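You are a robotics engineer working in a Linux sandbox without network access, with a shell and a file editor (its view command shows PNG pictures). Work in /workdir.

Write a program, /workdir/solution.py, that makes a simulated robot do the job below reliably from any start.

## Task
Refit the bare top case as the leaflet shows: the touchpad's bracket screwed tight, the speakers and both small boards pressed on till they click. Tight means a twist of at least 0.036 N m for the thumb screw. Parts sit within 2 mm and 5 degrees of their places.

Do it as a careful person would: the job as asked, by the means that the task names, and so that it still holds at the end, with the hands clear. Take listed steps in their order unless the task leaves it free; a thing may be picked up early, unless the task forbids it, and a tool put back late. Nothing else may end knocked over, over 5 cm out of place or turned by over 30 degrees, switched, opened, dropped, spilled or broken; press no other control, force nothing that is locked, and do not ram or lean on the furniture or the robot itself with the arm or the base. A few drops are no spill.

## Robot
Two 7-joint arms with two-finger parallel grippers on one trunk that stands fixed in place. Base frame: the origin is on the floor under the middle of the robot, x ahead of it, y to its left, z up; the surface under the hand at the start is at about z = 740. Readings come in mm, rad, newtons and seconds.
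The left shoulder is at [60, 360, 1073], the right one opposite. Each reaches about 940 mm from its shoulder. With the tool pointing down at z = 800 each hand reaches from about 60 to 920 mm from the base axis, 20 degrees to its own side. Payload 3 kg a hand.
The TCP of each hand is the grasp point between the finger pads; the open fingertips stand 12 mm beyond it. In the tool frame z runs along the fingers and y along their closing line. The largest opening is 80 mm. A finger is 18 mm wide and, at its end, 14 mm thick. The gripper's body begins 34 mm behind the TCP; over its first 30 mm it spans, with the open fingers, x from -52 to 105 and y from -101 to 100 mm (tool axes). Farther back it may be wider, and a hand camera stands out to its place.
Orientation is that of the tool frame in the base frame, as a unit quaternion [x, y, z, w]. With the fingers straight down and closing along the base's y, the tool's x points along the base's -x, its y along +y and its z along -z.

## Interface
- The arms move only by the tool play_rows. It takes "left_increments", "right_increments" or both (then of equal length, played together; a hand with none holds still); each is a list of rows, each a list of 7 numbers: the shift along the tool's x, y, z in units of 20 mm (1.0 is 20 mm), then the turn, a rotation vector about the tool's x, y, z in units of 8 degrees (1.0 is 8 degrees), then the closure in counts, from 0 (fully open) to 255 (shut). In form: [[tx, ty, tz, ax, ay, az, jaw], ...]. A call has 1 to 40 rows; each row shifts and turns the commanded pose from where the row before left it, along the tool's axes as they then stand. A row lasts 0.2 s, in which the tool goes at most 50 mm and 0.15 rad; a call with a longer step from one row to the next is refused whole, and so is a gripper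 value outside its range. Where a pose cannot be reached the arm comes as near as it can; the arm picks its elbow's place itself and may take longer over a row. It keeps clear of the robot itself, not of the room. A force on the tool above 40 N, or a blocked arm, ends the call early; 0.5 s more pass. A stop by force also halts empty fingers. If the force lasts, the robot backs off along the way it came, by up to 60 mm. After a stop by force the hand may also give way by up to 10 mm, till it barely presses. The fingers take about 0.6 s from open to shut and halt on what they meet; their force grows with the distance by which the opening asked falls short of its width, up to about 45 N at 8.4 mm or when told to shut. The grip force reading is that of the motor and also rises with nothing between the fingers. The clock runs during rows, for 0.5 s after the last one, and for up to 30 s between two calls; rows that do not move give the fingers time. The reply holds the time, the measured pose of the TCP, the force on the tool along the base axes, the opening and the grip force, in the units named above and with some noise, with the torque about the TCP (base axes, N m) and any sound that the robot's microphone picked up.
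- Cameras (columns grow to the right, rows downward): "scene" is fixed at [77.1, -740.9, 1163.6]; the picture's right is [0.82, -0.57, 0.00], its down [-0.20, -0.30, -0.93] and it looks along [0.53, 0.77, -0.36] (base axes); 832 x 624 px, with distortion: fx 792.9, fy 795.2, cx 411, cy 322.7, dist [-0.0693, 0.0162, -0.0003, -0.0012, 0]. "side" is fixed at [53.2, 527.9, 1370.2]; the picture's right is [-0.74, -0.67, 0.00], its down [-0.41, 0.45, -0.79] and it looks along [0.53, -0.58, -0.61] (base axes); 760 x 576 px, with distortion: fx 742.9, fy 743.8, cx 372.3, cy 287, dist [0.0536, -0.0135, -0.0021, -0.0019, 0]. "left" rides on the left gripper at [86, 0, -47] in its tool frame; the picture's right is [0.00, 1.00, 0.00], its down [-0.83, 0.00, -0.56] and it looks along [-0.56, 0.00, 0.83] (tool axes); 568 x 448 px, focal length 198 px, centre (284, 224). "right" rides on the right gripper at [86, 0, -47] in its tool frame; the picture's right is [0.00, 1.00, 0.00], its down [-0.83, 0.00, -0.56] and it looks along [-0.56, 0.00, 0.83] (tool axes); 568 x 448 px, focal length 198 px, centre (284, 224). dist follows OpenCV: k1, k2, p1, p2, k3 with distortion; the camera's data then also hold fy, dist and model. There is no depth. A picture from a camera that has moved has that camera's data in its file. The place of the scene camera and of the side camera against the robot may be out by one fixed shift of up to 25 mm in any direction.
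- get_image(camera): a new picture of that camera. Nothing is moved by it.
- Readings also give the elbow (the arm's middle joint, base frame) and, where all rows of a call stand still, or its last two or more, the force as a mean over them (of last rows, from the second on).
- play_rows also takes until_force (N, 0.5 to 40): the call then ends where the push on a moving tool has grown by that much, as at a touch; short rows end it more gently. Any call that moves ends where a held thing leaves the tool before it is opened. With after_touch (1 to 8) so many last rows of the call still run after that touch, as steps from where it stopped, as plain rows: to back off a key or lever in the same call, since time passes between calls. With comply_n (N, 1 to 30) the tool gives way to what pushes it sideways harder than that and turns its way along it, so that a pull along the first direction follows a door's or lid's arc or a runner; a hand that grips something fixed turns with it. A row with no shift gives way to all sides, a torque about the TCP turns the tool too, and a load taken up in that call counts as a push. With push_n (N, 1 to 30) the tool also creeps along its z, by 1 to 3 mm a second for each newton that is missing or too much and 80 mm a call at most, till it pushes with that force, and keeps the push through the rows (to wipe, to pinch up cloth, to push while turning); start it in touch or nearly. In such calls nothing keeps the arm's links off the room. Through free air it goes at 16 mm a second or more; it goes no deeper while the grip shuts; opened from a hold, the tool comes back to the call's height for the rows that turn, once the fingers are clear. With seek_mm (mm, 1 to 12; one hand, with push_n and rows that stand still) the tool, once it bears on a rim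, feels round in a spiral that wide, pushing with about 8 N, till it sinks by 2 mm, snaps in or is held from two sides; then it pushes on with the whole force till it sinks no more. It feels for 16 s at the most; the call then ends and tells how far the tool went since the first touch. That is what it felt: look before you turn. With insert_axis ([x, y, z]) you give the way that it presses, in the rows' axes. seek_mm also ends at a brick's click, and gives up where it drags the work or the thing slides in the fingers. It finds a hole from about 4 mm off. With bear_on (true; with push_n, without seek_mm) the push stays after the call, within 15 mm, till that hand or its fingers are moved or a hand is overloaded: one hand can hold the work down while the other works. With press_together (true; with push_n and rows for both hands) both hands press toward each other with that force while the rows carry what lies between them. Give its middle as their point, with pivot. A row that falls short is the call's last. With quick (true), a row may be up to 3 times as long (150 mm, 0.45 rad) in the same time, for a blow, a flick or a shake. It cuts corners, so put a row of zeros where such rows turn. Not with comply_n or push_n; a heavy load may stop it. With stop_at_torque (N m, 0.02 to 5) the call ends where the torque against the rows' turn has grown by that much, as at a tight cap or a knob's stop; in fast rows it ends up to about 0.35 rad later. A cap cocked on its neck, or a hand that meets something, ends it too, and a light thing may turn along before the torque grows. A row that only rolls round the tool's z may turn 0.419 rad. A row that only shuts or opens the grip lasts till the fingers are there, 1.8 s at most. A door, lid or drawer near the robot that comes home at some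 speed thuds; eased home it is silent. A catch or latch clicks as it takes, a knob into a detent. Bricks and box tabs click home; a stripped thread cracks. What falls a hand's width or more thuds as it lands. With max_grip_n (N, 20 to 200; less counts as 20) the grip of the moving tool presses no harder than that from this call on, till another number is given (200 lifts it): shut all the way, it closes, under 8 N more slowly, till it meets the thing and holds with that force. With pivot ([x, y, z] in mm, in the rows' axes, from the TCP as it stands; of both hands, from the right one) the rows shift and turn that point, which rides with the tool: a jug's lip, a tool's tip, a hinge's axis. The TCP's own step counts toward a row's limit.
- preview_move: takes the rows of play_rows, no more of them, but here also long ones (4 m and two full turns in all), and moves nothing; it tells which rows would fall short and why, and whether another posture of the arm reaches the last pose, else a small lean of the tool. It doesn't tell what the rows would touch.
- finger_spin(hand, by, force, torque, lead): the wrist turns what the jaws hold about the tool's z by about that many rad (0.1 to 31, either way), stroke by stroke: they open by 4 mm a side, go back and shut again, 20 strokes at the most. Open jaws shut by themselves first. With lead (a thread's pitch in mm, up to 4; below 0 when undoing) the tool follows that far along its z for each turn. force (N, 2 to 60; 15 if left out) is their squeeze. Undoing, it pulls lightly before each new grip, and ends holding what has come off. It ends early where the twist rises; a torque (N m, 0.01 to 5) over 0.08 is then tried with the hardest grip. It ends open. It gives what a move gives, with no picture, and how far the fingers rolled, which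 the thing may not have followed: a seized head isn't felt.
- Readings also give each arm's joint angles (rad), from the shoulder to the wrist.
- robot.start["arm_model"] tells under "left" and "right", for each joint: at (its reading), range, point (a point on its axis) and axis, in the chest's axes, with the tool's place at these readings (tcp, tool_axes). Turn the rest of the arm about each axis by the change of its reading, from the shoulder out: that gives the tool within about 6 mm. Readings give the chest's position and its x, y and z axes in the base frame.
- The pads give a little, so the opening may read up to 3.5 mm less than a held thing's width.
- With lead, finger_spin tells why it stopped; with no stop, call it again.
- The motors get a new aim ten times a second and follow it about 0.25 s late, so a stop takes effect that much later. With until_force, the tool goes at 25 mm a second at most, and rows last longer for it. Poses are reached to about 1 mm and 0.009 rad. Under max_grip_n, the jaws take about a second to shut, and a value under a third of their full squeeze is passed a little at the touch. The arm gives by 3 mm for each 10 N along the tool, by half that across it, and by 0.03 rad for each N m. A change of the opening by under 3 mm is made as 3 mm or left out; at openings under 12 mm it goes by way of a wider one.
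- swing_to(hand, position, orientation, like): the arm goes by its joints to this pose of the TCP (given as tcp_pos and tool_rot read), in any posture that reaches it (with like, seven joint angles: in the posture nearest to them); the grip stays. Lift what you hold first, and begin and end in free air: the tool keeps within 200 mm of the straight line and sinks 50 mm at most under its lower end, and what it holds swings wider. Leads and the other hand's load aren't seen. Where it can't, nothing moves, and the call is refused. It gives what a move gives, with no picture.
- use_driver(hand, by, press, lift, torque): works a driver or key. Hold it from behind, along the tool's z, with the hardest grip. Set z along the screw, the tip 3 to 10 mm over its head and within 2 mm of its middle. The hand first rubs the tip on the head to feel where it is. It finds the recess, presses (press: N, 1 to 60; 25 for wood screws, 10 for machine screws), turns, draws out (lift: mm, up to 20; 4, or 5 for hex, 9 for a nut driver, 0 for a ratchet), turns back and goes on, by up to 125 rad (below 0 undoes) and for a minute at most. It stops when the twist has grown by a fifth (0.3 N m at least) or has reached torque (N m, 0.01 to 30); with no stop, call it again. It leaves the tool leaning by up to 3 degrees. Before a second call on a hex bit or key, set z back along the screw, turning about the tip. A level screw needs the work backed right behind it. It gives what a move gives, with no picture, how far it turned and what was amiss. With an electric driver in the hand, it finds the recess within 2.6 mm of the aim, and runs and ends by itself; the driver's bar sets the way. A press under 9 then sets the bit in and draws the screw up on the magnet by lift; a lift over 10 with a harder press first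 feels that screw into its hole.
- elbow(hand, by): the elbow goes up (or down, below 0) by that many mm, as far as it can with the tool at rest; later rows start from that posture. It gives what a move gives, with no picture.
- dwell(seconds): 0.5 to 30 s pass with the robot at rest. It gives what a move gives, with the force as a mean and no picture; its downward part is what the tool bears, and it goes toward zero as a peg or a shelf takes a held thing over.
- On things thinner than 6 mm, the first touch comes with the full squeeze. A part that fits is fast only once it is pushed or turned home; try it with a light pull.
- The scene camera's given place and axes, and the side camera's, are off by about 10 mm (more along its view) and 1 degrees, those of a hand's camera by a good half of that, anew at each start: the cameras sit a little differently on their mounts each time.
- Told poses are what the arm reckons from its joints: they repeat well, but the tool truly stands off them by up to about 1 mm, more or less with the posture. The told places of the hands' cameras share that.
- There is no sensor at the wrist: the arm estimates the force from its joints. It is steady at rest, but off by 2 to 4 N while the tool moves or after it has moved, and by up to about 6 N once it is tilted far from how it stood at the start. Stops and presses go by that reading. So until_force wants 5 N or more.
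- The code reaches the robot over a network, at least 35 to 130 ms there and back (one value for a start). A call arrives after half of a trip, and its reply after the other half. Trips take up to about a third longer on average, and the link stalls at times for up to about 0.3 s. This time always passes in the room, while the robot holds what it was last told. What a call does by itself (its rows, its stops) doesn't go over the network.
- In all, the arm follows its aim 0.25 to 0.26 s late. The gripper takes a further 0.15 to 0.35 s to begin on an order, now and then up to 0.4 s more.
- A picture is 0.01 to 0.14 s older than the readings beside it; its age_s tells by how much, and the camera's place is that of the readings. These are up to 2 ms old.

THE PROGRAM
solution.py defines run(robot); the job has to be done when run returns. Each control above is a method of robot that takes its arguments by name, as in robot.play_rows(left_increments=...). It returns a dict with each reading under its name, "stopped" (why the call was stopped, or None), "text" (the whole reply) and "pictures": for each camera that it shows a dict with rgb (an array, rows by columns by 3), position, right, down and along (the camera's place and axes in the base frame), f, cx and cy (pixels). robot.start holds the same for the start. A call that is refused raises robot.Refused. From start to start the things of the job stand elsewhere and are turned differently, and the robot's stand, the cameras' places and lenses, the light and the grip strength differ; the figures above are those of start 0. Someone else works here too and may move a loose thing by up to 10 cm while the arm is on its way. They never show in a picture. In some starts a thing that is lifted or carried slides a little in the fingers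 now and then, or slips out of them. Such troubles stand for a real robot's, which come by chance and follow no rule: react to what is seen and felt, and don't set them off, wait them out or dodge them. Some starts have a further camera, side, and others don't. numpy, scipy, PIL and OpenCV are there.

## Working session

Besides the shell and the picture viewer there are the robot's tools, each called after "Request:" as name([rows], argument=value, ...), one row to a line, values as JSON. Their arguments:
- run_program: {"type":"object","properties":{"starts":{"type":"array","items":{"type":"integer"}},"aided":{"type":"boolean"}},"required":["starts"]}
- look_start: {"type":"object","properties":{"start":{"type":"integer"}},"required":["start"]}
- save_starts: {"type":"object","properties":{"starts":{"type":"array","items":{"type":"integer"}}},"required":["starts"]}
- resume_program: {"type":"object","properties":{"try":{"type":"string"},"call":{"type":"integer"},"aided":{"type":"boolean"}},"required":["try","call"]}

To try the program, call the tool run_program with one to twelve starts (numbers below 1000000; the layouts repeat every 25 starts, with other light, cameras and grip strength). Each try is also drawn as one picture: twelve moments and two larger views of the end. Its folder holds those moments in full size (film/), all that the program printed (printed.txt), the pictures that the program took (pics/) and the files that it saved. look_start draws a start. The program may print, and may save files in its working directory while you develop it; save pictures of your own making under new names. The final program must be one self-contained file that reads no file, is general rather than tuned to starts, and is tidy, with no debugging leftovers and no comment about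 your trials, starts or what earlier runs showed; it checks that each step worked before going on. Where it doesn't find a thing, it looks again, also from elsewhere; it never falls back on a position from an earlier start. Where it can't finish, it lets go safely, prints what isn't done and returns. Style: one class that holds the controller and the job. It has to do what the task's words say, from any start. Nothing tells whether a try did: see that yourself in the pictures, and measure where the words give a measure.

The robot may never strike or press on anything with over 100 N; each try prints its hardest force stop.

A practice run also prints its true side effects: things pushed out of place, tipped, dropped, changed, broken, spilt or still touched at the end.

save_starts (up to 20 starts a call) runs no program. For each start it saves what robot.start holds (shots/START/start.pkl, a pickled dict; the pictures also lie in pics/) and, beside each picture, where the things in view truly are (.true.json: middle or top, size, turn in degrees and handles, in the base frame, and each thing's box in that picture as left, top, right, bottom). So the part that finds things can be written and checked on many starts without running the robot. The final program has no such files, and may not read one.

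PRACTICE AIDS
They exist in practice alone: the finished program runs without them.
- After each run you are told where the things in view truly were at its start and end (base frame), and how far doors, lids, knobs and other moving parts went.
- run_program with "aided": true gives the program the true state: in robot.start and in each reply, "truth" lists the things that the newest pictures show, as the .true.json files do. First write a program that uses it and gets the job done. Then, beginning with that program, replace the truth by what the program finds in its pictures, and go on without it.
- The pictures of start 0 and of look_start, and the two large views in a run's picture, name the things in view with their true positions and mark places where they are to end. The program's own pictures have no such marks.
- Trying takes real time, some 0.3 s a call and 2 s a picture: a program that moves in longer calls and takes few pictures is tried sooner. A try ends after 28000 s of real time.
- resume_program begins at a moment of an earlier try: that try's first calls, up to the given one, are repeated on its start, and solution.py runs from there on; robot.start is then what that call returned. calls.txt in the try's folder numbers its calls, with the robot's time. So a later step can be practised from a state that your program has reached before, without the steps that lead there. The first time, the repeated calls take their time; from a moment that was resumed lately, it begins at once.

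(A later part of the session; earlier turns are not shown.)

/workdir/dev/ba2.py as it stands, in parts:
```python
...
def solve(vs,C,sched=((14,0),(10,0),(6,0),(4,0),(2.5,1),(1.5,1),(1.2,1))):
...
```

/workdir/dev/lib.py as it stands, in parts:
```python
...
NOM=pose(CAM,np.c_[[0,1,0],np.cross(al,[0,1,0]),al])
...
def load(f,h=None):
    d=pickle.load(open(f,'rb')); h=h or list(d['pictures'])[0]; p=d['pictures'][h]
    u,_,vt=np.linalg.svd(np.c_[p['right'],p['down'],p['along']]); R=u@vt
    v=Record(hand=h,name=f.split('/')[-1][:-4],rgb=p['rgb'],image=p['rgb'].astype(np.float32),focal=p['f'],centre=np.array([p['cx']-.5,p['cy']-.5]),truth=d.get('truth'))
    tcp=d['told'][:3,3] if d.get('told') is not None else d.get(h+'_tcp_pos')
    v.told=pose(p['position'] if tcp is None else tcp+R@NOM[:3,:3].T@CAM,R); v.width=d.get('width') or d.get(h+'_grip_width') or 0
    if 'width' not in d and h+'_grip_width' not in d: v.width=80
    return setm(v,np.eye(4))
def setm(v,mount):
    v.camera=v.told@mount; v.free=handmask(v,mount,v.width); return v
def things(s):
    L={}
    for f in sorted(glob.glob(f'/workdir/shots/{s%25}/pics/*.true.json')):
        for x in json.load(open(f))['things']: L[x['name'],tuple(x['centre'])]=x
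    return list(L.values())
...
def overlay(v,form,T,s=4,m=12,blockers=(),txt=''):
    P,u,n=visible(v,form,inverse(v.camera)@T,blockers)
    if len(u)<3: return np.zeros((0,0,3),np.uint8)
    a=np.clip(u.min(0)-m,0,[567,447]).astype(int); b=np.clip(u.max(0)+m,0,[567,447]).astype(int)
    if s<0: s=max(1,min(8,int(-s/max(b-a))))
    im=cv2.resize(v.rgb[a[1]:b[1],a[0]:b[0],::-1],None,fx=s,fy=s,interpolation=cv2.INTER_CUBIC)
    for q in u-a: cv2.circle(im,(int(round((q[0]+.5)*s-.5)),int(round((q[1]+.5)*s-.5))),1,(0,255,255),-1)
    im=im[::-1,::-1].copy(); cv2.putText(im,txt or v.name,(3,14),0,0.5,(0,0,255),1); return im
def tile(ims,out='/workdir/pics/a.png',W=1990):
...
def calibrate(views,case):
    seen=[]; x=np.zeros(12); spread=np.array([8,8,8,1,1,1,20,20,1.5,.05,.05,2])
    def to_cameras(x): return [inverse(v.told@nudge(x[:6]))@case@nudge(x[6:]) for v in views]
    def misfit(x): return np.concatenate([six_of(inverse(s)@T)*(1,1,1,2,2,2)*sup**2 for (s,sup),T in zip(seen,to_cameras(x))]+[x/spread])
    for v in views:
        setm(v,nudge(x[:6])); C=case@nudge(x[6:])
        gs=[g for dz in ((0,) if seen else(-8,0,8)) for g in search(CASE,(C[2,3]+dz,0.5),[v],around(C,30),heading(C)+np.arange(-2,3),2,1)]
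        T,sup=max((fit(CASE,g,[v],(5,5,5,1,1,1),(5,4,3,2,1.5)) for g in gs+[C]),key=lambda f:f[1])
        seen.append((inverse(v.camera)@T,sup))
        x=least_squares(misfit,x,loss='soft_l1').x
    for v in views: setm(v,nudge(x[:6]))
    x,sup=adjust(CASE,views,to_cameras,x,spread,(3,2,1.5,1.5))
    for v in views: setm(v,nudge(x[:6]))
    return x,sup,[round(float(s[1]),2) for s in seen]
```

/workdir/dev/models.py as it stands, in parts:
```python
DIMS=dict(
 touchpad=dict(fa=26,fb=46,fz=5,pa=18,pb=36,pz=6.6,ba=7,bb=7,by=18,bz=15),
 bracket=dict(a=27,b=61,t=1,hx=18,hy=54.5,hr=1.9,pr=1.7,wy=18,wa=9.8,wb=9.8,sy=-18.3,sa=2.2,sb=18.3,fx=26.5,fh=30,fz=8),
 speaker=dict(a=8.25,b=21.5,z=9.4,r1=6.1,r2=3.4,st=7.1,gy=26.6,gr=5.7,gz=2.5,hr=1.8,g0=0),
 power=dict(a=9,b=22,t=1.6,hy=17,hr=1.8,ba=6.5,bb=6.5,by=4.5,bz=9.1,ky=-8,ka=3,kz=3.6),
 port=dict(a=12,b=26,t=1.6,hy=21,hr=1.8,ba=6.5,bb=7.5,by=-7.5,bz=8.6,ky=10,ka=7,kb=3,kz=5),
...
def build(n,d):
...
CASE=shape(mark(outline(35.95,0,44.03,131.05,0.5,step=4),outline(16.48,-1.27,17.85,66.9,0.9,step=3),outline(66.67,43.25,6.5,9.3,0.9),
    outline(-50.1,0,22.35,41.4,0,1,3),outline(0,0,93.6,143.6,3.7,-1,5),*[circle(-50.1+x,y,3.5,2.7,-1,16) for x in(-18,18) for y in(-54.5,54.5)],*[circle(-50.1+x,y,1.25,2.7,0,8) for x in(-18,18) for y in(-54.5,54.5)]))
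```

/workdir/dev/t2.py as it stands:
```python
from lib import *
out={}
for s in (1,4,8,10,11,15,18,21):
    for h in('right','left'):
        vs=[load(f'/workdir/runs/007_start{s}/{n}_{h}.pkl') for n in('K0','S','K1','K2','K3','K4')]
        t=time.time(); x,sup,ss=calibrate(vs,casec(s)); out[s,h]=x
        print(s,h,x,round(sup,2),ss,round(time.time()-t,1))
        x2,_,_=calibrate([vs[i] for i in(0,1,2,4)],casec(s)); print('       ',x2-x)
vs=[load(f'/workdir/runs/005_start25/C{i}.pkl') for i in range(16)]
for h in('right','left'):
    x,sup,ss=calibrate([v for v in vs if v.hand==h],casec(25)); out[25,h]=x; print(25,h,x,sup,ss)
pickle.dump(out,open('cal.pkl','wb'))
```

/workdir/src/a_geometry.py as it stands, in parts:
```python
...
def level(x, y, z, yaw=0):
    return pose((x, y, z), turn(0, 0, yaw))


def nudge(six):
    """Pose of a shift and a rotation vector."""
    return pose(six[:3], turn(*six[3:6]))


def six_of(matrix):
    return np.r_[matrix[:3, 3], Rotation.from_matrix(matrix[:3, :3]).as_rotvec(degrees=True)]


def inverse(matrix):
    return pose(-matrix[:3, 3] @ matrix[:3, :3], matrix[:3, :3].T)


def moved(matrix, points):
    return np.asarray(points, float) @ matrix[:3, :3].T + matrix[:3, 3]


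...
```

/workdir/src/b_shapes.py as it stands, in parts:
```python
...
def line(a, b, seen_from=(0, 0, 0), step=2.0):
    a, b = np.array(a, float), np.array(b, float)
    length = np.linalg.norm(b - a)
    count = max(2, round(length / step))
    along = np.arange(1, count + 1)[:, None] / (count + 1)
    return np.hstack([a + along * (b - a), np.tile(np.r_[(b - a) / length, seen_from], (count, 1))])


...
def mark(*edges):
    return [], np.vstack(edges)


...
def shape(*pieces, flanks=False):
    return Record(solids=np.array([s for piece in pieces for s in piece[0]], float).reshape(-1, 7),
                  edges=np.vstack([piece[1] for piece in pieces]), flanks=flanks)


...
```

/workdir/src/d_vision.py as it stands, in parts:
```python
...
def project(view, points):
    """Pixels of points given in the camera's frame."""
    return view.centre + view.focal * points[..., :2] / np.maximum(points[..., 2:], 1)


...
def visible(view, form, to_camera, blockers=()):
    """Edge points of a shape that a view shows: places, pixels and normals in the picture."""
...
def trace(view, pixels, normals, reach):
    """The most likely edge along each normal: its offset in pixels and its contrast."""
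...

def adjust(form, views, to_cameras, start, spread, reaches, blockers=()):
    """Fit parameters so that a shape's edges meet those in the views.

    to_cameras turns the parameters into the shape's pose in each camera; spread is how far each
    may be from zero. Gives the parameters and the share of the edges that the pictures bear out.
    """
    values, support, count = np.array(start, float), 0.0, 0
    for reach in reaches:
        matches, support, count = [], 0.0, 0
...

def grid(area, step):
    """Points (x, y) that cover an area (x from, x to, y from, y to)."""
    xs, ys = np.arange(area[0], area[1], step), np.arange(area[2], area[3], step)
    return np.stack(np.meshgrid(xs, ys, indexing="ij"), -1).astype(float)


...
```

View /workdir/pics/a.png

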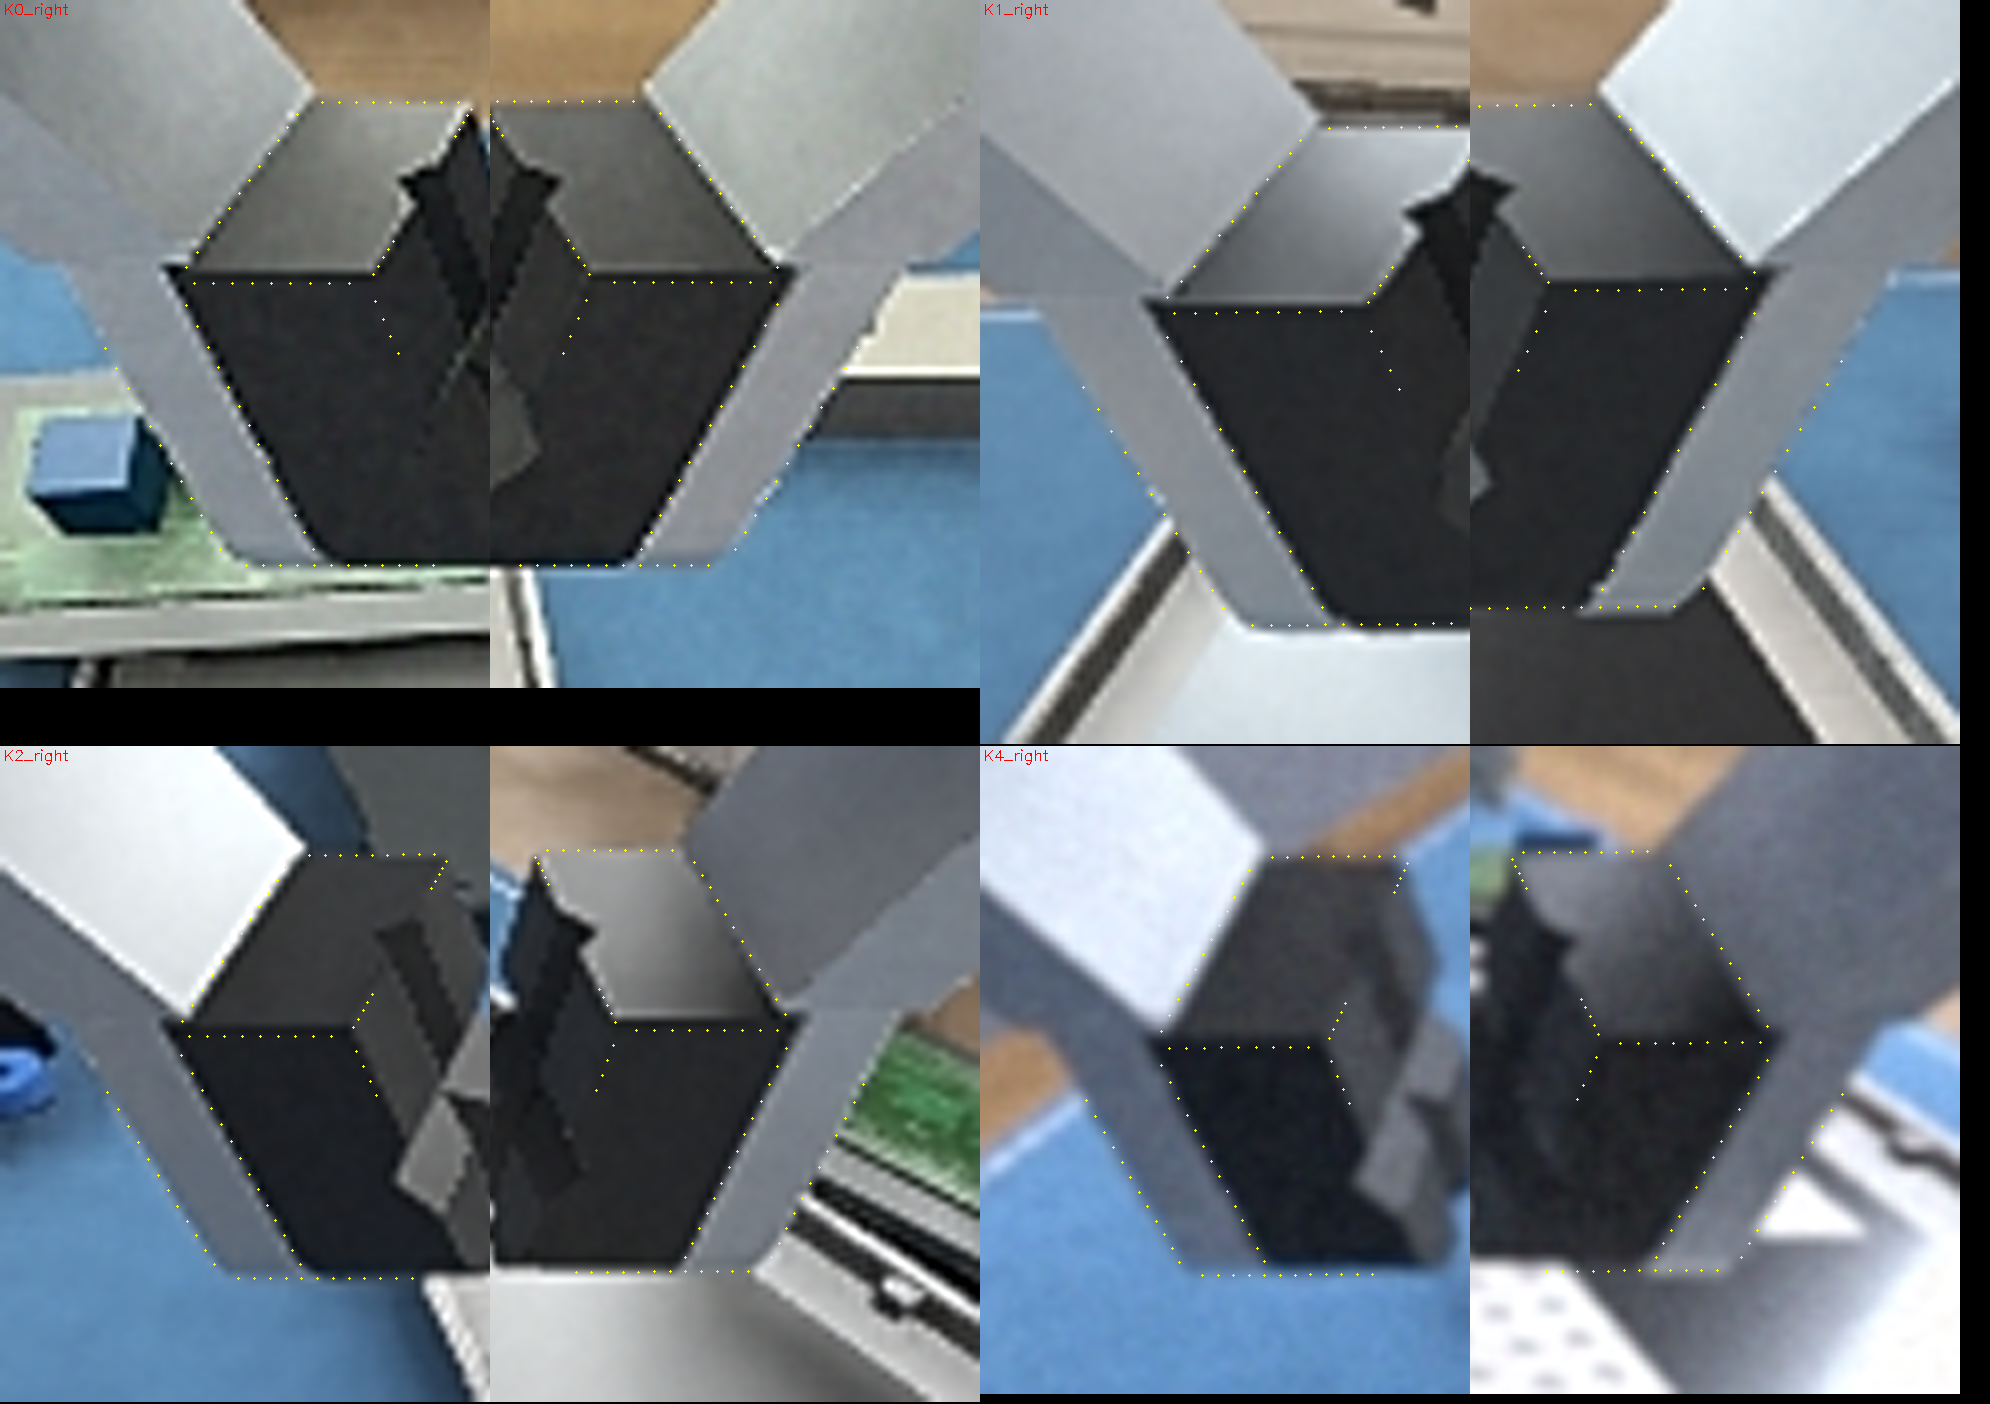

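```bash
cd /workdir/dev; python3 - <<'EOF'
p='/workdir/src/d_vision.py'; s=open(p).read()
a=s.index('def adjust'); b=s.index('def grid')
s=s[:a]+'''def adjust(sightings, to_cameras, start, spread, reaches, blockers=()):
    """Fit parameters so that the edges of shapes meet those in the views.

    sightings are pairs of a shape and a view; to_cameras turns the parameters into the pose of each
    shape in its camera, and spread is how far each parameter may be from zero. Gives the parameters
    and the share of the edges that the pictures bear out.
    """
    values, support, count = np.array(start, float), 0.0, 0
    for reach in reaches:
        matches, trusts, support, count = [], [], 0.0, 0
        for index, ((form, view), to_camera) in enumerate(zip(sightings, to_cameras(values))):
            points, pixels, normals = visible(view, form, to_camera, blockers)
            if len(points):
                offset, contrast = trace(view, pixels, normals, reach)
                matches.append((index, view, points, normals, (pixels * normals).sum(1) + offset))
                trusts.append(np.clip((contrast - 2) / 5, 0, 1))
                support += (trusts[-1] * np.exp(-(offset / 0.9) ** 2)).sum()
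                count += len(points)
        if count < 12:
            return values, 0.0

        def errors(trial):
            poses = to_cameras(trial)
            return np.concatenate([(project(view, moved(poses[i], points)) * normals).sum(1) - found
                                   for i, view, points, normals, found in matches])

        trust, error = np.concatenate(trusts) / max(1, reach / 2) ** 2, errors(values)
        slopes = np.stack([(errors(values + step) - error) / 0.01 for step in 0.01 * np.eye(len(values))], 1)
        change, stiffness = np.zeros(len(values)), 1 / np.square(spread)
        for width in (reach / 2, reach / 3, reach / 4, reach / 4):
            weight = trust / (1 + ((error + slopes @ change) / width) ** 2)
            change = -np.linalg.solve(slopes.T @ (slopes * weight[:, None]) + np.diag(stiffness),
                                      slopes.T @ (weight * error) + stiffness * values)
        values += change
    return values, support / count


def fit(form, guess, views, spread, reaches=(5, 3, 2, 1.5, 1.5), blockers=()):
    """The pose near a guess at which a shape fits the views, and how well it does."""
    cameras = [inverse(view.camera) @ guess for view in views]

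    def to_cameras(values):
        change = nudge(values)
        return [camera @ change for camera in cameras]

    values, support = adjust([(form, view) for view in views], to_cameras, np.zeros(6), spread, reaches, blockers)
    return guess @ nudge(values), support


'''+s[b:]
open(p,'w').write(s)
p='lib.py'; s=open(p).read()
s=s.replace('''    x,sup=adjust(CASE,views,to_cameras,x,spread,(3,2,1.5,1.5))
''','''    x,sup=adjust([(CASE,v) for v in views],to_cameras,x,spread,(3,2))
    bare=[Record(**{**vars(v),'free':np.ones_like(v.free)}) for v in views if v.width>79]
    x,sup=adjust([(CASE,v) for v in views]+[(pads(v.width),v) for v in bare],lambda x:to_cameras(x)+[inverse(NOM@nudge(x[:6]))]*len(bare),x,spread,(4,3,2,1.5,1.5))
''')
s+='''
def pads(width):
    E=[]
    for s in(-1,1):
        a,b,c=s*width/2,s*(width/2+9),s*(width/2+14)
        E+=[line((9.1,a,9.7),(9.1,c,9.7),step=.5),line((9.1,b,-5),(9.1,b,9.7),step=.7),line((9.1,c,-3),(9.1,c,9.7),step=.7),line((-9.4,a,-5),(-9.4,b,-5),step=.5)]
    return shape(mark(*E))
'''
open(p,'w').write(s)
EOF
python3 t2.py
cat > dims.py <<'EOF'
from lib import *
def fitdims(make,d,free,sights,own=(.3,.3,.3,.03,.03,.03),reaches=(4,3,2,1.5,1.5),posespread=(3,3,1,1,1,3)):
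    """sights: list of (view, key); poses: dict key->pose (global POSE)"""
    d={k:v+1e-3*(i+1)/7 for i,(k,v) in enumerate(d.items())}; keys=sorted({k for v,k in sights},key=str); nf=len(free)
    x=np.zeros(6*len(keys)+6*len(sights)); sp=np.r_[np.tile(posespread,len(keys)),np.tile(own,len(sights))]
    def cams(x):
        P={k:POSE[k]@nudge(x[6*i:6*i+6]) for i,k in enumerate(keys)}; o=x[6*len(keys):].reshape(-1,6)
        return [inverse(v.camera@nudge(oo))@P[k] for (v,k),oo in zip(sights,o)]
    for reach in reaches:
        F=make(d); J=np.stack([(make({**d,k:d[k]+1e-5}).edges[:,:3]-F.edges[:,:3])/1e-5 for k in free],-1); obs=[]
        for (v,k),T in zip(sights,cams(x)):
            P,u,n=visible(v,F,T); dd=np.linalg.norm(P[:,None]-F.edges[None,:,:3],axis=2); idx=dd.argmin(1); ok=dd.min(1)<1e-6
            o,c=trace(v,u,n,reach) if len(P) else (np.zeros(0),)*2
            obs.append((idx[ok],n[ok],((u*n).sum(1)+o)[ok],np.clip((c-2)/5,0,1)[ok]))
        def res(y):
            P=F.edges[:,:3]+J@y[:nf]
            return np.concatenate([(project(v,moved(T,P[i]))*n).sum(1)-f for (v,k),T,(i,n,f,w) in zip(sights,cams(y[nf:]),obs)])
        y=np.r_[np.zeros(nf),x]; e=res(y); S=np.stack([(res(y+s)-e)/.01 for s in .01*np.eye(len(y))],1); tr=np.concatenate([o[3] for o in obs]); K=np.r_[np.ones(nf)*1.0,1/sp**2]; ch=0*y
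        for wd in(reach/2,reach/3,reach/4,reach/4,reach/4):
            w=tr/(1+((e+S@ch)/wd)**2); ch=-np.linalg.solve(S.T@(S*w[:,None])+np.diag(K),S.T@(w*e)+K*y)
        x=x+ch[nf:]; d={**d,**{k:d[k]+c for k,c in zip(free,ch[:nf])}}
    print({k:round(float(v),2) for k,v in d.items()},'med',np.median(np.abs(e+S@ch)).round(2),len(e))
    return d,cams(x),{k:POSE[k]@nudge(x[6*i:6*i+6]) for i,k in enumerate(keys)}
POSE={}
EOF
cat > t4.py <<'EOF'
from dims import *
cal=pickle.load(open('cal.pkl','rb')); m={'right':cal[25,'right'][:6],'left':np.array([-1.9,1.55,-10.2,.2,-.3,.1])}
vs=[load(f) for f in sorted(glob.glob('/workdir/runs/00[45]_start25/[PQDE]*.pkl'))]
for v in vs: setm(v,nudge(m[v.hand]))
N={'steel bracket':'bracket','keyboard support bar':'bar','speaker':'speaker','power button board':'power','port board':'port','touchpad':'touchpad'}
ims=[]
for n in sys.argv[1:]:
    sights=[]
    for i,t in enumerate(things(25)):
        if N.get(t['name'])!=n: continue
        POSE[i]=level(*t['centre'][:2],756,t['yaw']+90); F=build(n,DIMS[n])
        for v in vs:
            if np.linalg.norm(v.camera[:3,3]-POSE[i][:3,3])<150 and len(visible(v,F,inverse(v.camera)@POSE[i])[0])>0.4*len(F.edges): sights.append((v,i))
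    print(n,[v.name for v,k in sights])
    d,cams,P=fitdims(lambda d:build(n,d),DIMS[n],list(DIMS[n]),sights,own=(1,1,1,.05,.05,.05),posespread=(2,2,1,.2,.2,1))
    for k in P: print(six_of(inverse(POSE[k])@P[k]))
    for (v,k),T in list(zip(sights,cams))[:4]: ims.append(overlay(v,build(n,d),v.camera@T,-640,6))
tile(ims)
EOF
python3 t4.py speaker power port
```

```text
1 right [ 1.44  2.84  3.29 -0.16  0.17 -0.22  0.15  0.04  0.21  0.01 -0.02  0.12] 0.76 [0.76, 0.72, 0.78, 0.74, 0.82, 0.69] 0.4
        [ 0.05  0.02 -0.02  0.01 -0.01  0.01  0.01  0.02  0.09 -0.03  0.04 -0.01]
1 left [-5.73  0.75 13.47 -0.08 -0.    0.06 -0.15  0.08 -0.06  0.05  0.02 -0.04] 0.84 [0.76, 0.9, 0.74, 0.89, 0.86, 0.82] 0.4
        [ 0.    0.04  0.02  0.02  0.01  0.01  0.01  0.06 -0.15 -0.02  0.    0.03]
4 right [-1.01  2.11 -7.03 -0.11 -0.55  0.25 -0.08  0.1  -0.42 -0.03  0.04  0.05] 0.88 [0.8, 0.97, 0.83, 0.94, 0.94, 0.9] 0.4
        [ 0.05  0.05  0.04  0.01 -0.02 -0.01  0.01 -0.13 -0.19  0.01  0.   -0.  ]
4 left [-8.81  1.55 -1.68  0.65 -1.03  0.16 -0.3  -1.29 -0.65  0.1   0.04 -0.26] 0.81 [0.79, 0.95, 0.77, 0.83, 0.92, 0.89] 0.4
        [-0.1   0.02 -0.07  0.02  0.02 -0.05  0.12  0.26 -0.02 -0.03  0.02  0.05]
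8 right [ 1.96  4.85 -3.01  0.29  0.15  0.07  1.01 -1.14  0.31  0.03  0.03 -0.11] 0.8 [0.86, 0.78, 0.85, 0.82, 0.88, 0.72] 0.4
        [-0.02  0.01 -0.05 -0.01  0.01  0.   -0.05  0.07  0.14 -0.02 -0.    0.02]
8 left [ 4.42  5.11  1.68 -0.21 -0.62  0.01  0.24  0.19 -0.24  0.07  0.    0.03] 0.84 [0.82, 0.91, 0.77, 0.93, 0.93, 0.93] 0.4
        [-0.05  0.02  0.11  0.04  0.04 -0.01 -0.02  0.14 -0.31 -0.03  0.03  0.09]
10 right [-2.62  2.24  3.32 -0.13 -0.12 -0.57  0.06  0.23  0.39  0.   -0.04  0.01] 0.84 [0.77, 0.76, 0.74, 0.86, 0.89, 0.73] 0.4
        [-0.04  0.03  0.02  0.01  0.01 -0.03  0.03  0.08 -0.07  0.01  0.02  0.03]
10 left [ 0.18  5.62 -3.61 -0.03 -0.16  0.02 -0.29 -0.67 -0.01 -0.01  0.04 -0.05] 0.84 [0.8, 0.92, 0.86, 0.9, 0.89, 0.9] 0.4
        [-0.02 -0.04 -0.04 -0.01  0.   -0.02  0.08  0.06  0.06  0.   -0.    0.  ]
11 right [-3.31  0.9  -1.45 -0.5  -0.21  0.29 -0.02  0.22 -0.06 -0.04 -0.02 -0.16] 0.89 [0.82, 0.94, 0.82, 0.92, 0.93, 0.93] 0.4
        [ 0.06  0.02 -0.02  0.02 -0.02  0.01  0.05 -0.04 -0.04  0.02  0.03  0.01]
11 left [-5.33 -1.24 -4.56  0.23  0.11 -0.55  0.59  0.7   0.18  0.1  -0.02  0.08] 0.85 [0.87, 0.91, 0.79, 0.79, 0.93, 0.86] 0.4
        [ 0.02  0.04 -0.    0.03 -0.   -0.01  0.07  0.07 -0.11 -0.05  0.04  0.  ]
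15 right [ 1.39 -1.86  4.93  0.23  0.14 -0.06  0.07 -0.07 -0.04 -0.02  0.03  0.02] 0.86 [0.89, 0.92, 0.89, 0.87, 0.9, 0.87] 0.4
        [ 0.01  0.04  0.03  0.02 -0.02 -0.   -0.04 -0.07 -0.08  0.01  0.03 -0.01]
15 left [ 3.35 -1.49 -3.24 -0.28 -0.03 -0.29  0.29  0.35  0.29  0.02  0.   -0.01] 0.87 [0.89, 0.92, 0.81, 0.89, 0.94, 0.86] 0.4
        [-0.03  0.02 -0.01  0.02  0.01 -0.02 -0.    0.02 -0.01 -0.    0.04  0.04]
18 right [-0.67 -1.41 11.08  0.14  0.59  0.33 -0.34  0.7  -0.38  0.    0.01 -0.  ] 0.85 [0.85, 0.96, 0.8, 0.91, 0.92, 0.85] 0.4
        [ 0.02  0.05 -0.01  0.03  0.   -0.   -0.01  0.07 -0.06  0.01  0.01  0.  ]
18 left [-0.94 -0.46  4.19 -1.    0.62  0.11 -0.3  -0.61 -0.01  0.02  0.06 -0.09] 0.86 [0.9, 0.91, 0.89, 0.92, 0.92, 0.87] 0.4
        [-0.03 -0.04 -0.02 -0.01  0.   -0.02  0.06  0.04  0.07 -0.   -0.01 -0.01]
21 right [ 4.86 -4.38 -1.55  0.47 -0.25  0.29 -0.08  0.67  0.4   0.    0.04  0.07] 0.82 [0.81, 0.81, 0.73, 0.73, 0.85, 0.82] 0.4
        [ 0.01 -0.01 -0.02  0.01 -0.01  0.01  0.05 -0.04  0.01  0.01  0.02  0.  ]
21 left [  1.35   3.35 -10.81   0.06  -0.39   0.08   0.02   0.31   0.13   0.05   0.04   0.11] 0.85 [0.78, 0.85, 0.72, 0.89, 0.86, 0.85] 0.4
        [-0.07  0.09  0.    0.05  0.03 -0.02 -0.01  0.05 -0.12 -0.02  0.02  0.02]
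25 right [-1.94  2.47 -3.28  0.13  0.71 -0.8   1.    0.37 -0.06 -0.02 -0.01  0.14] 0.7682326376659446 [0.91, 0.96, 0.97, 0.94, 0.8, 0.93, 0.95, 0.94, 0.94, 0.95, 0.94, 0.95, 0.94, 0.94, 0.92, 0.92]
25 left [0. 0. 0. 0. 0. 0. 0. 0. 0. 0. 0. 0.] 0.0 []
speaker ['Q3', 'E4', 'E7', 'E8', 'Q4', 'E4', 'E5', 'E6', 'E9']
{'a': 8.13, 'b': 21.55, 'z': 9.13, 'r1': 6.0, 'r2': 3.31, 'st': 7.17, 'gy': 26.87, 'gr': 5.39, 'gz': 2.67, 'hr': 1.92, 'g0': 2.68} med 0.21 2132
[ 0.28 -0.29  0.14  0.03 -0.03  0.03]
[ 0.55 -0.72  0.03  0.13 -0.1  -0.  ]
power ['P6', 'P7', 'P8', 'D4', 'D5', 'D7', 'D9']
{'a': 9.05, 'b': 22.01, 't': 0.74, 'hy': 17.07, 'hr': 1.88, 'ba': 6.0, 'bb': 6.53, 'by': 4.45, 'bz': 8.1, 'ky': -7.78, 'ka': 2.68, 'kz': 3.54} med 0.18 949
[ 1.05 -0.07  0.37 -0.06 -0.04  0.09]
port ['P6', 'P7', 'P8', 'D3', 'D5', 'D6', 'D7']
{'a': 12.02, 'b': 25.96, 't': 0.68, 'hy': 21.0, 'hr': 1.91, 'ba': 6.35, 'bb': 7.6, 'by': -6.71, 'bz': 7.48, 'ky': 10.95, 'ka': 6.98, 'kb': 3.0, 'kz': 4.32} med 0.18 1192
[ 1.26 -0.33  0.54  0.01  0.01  0.19]
```

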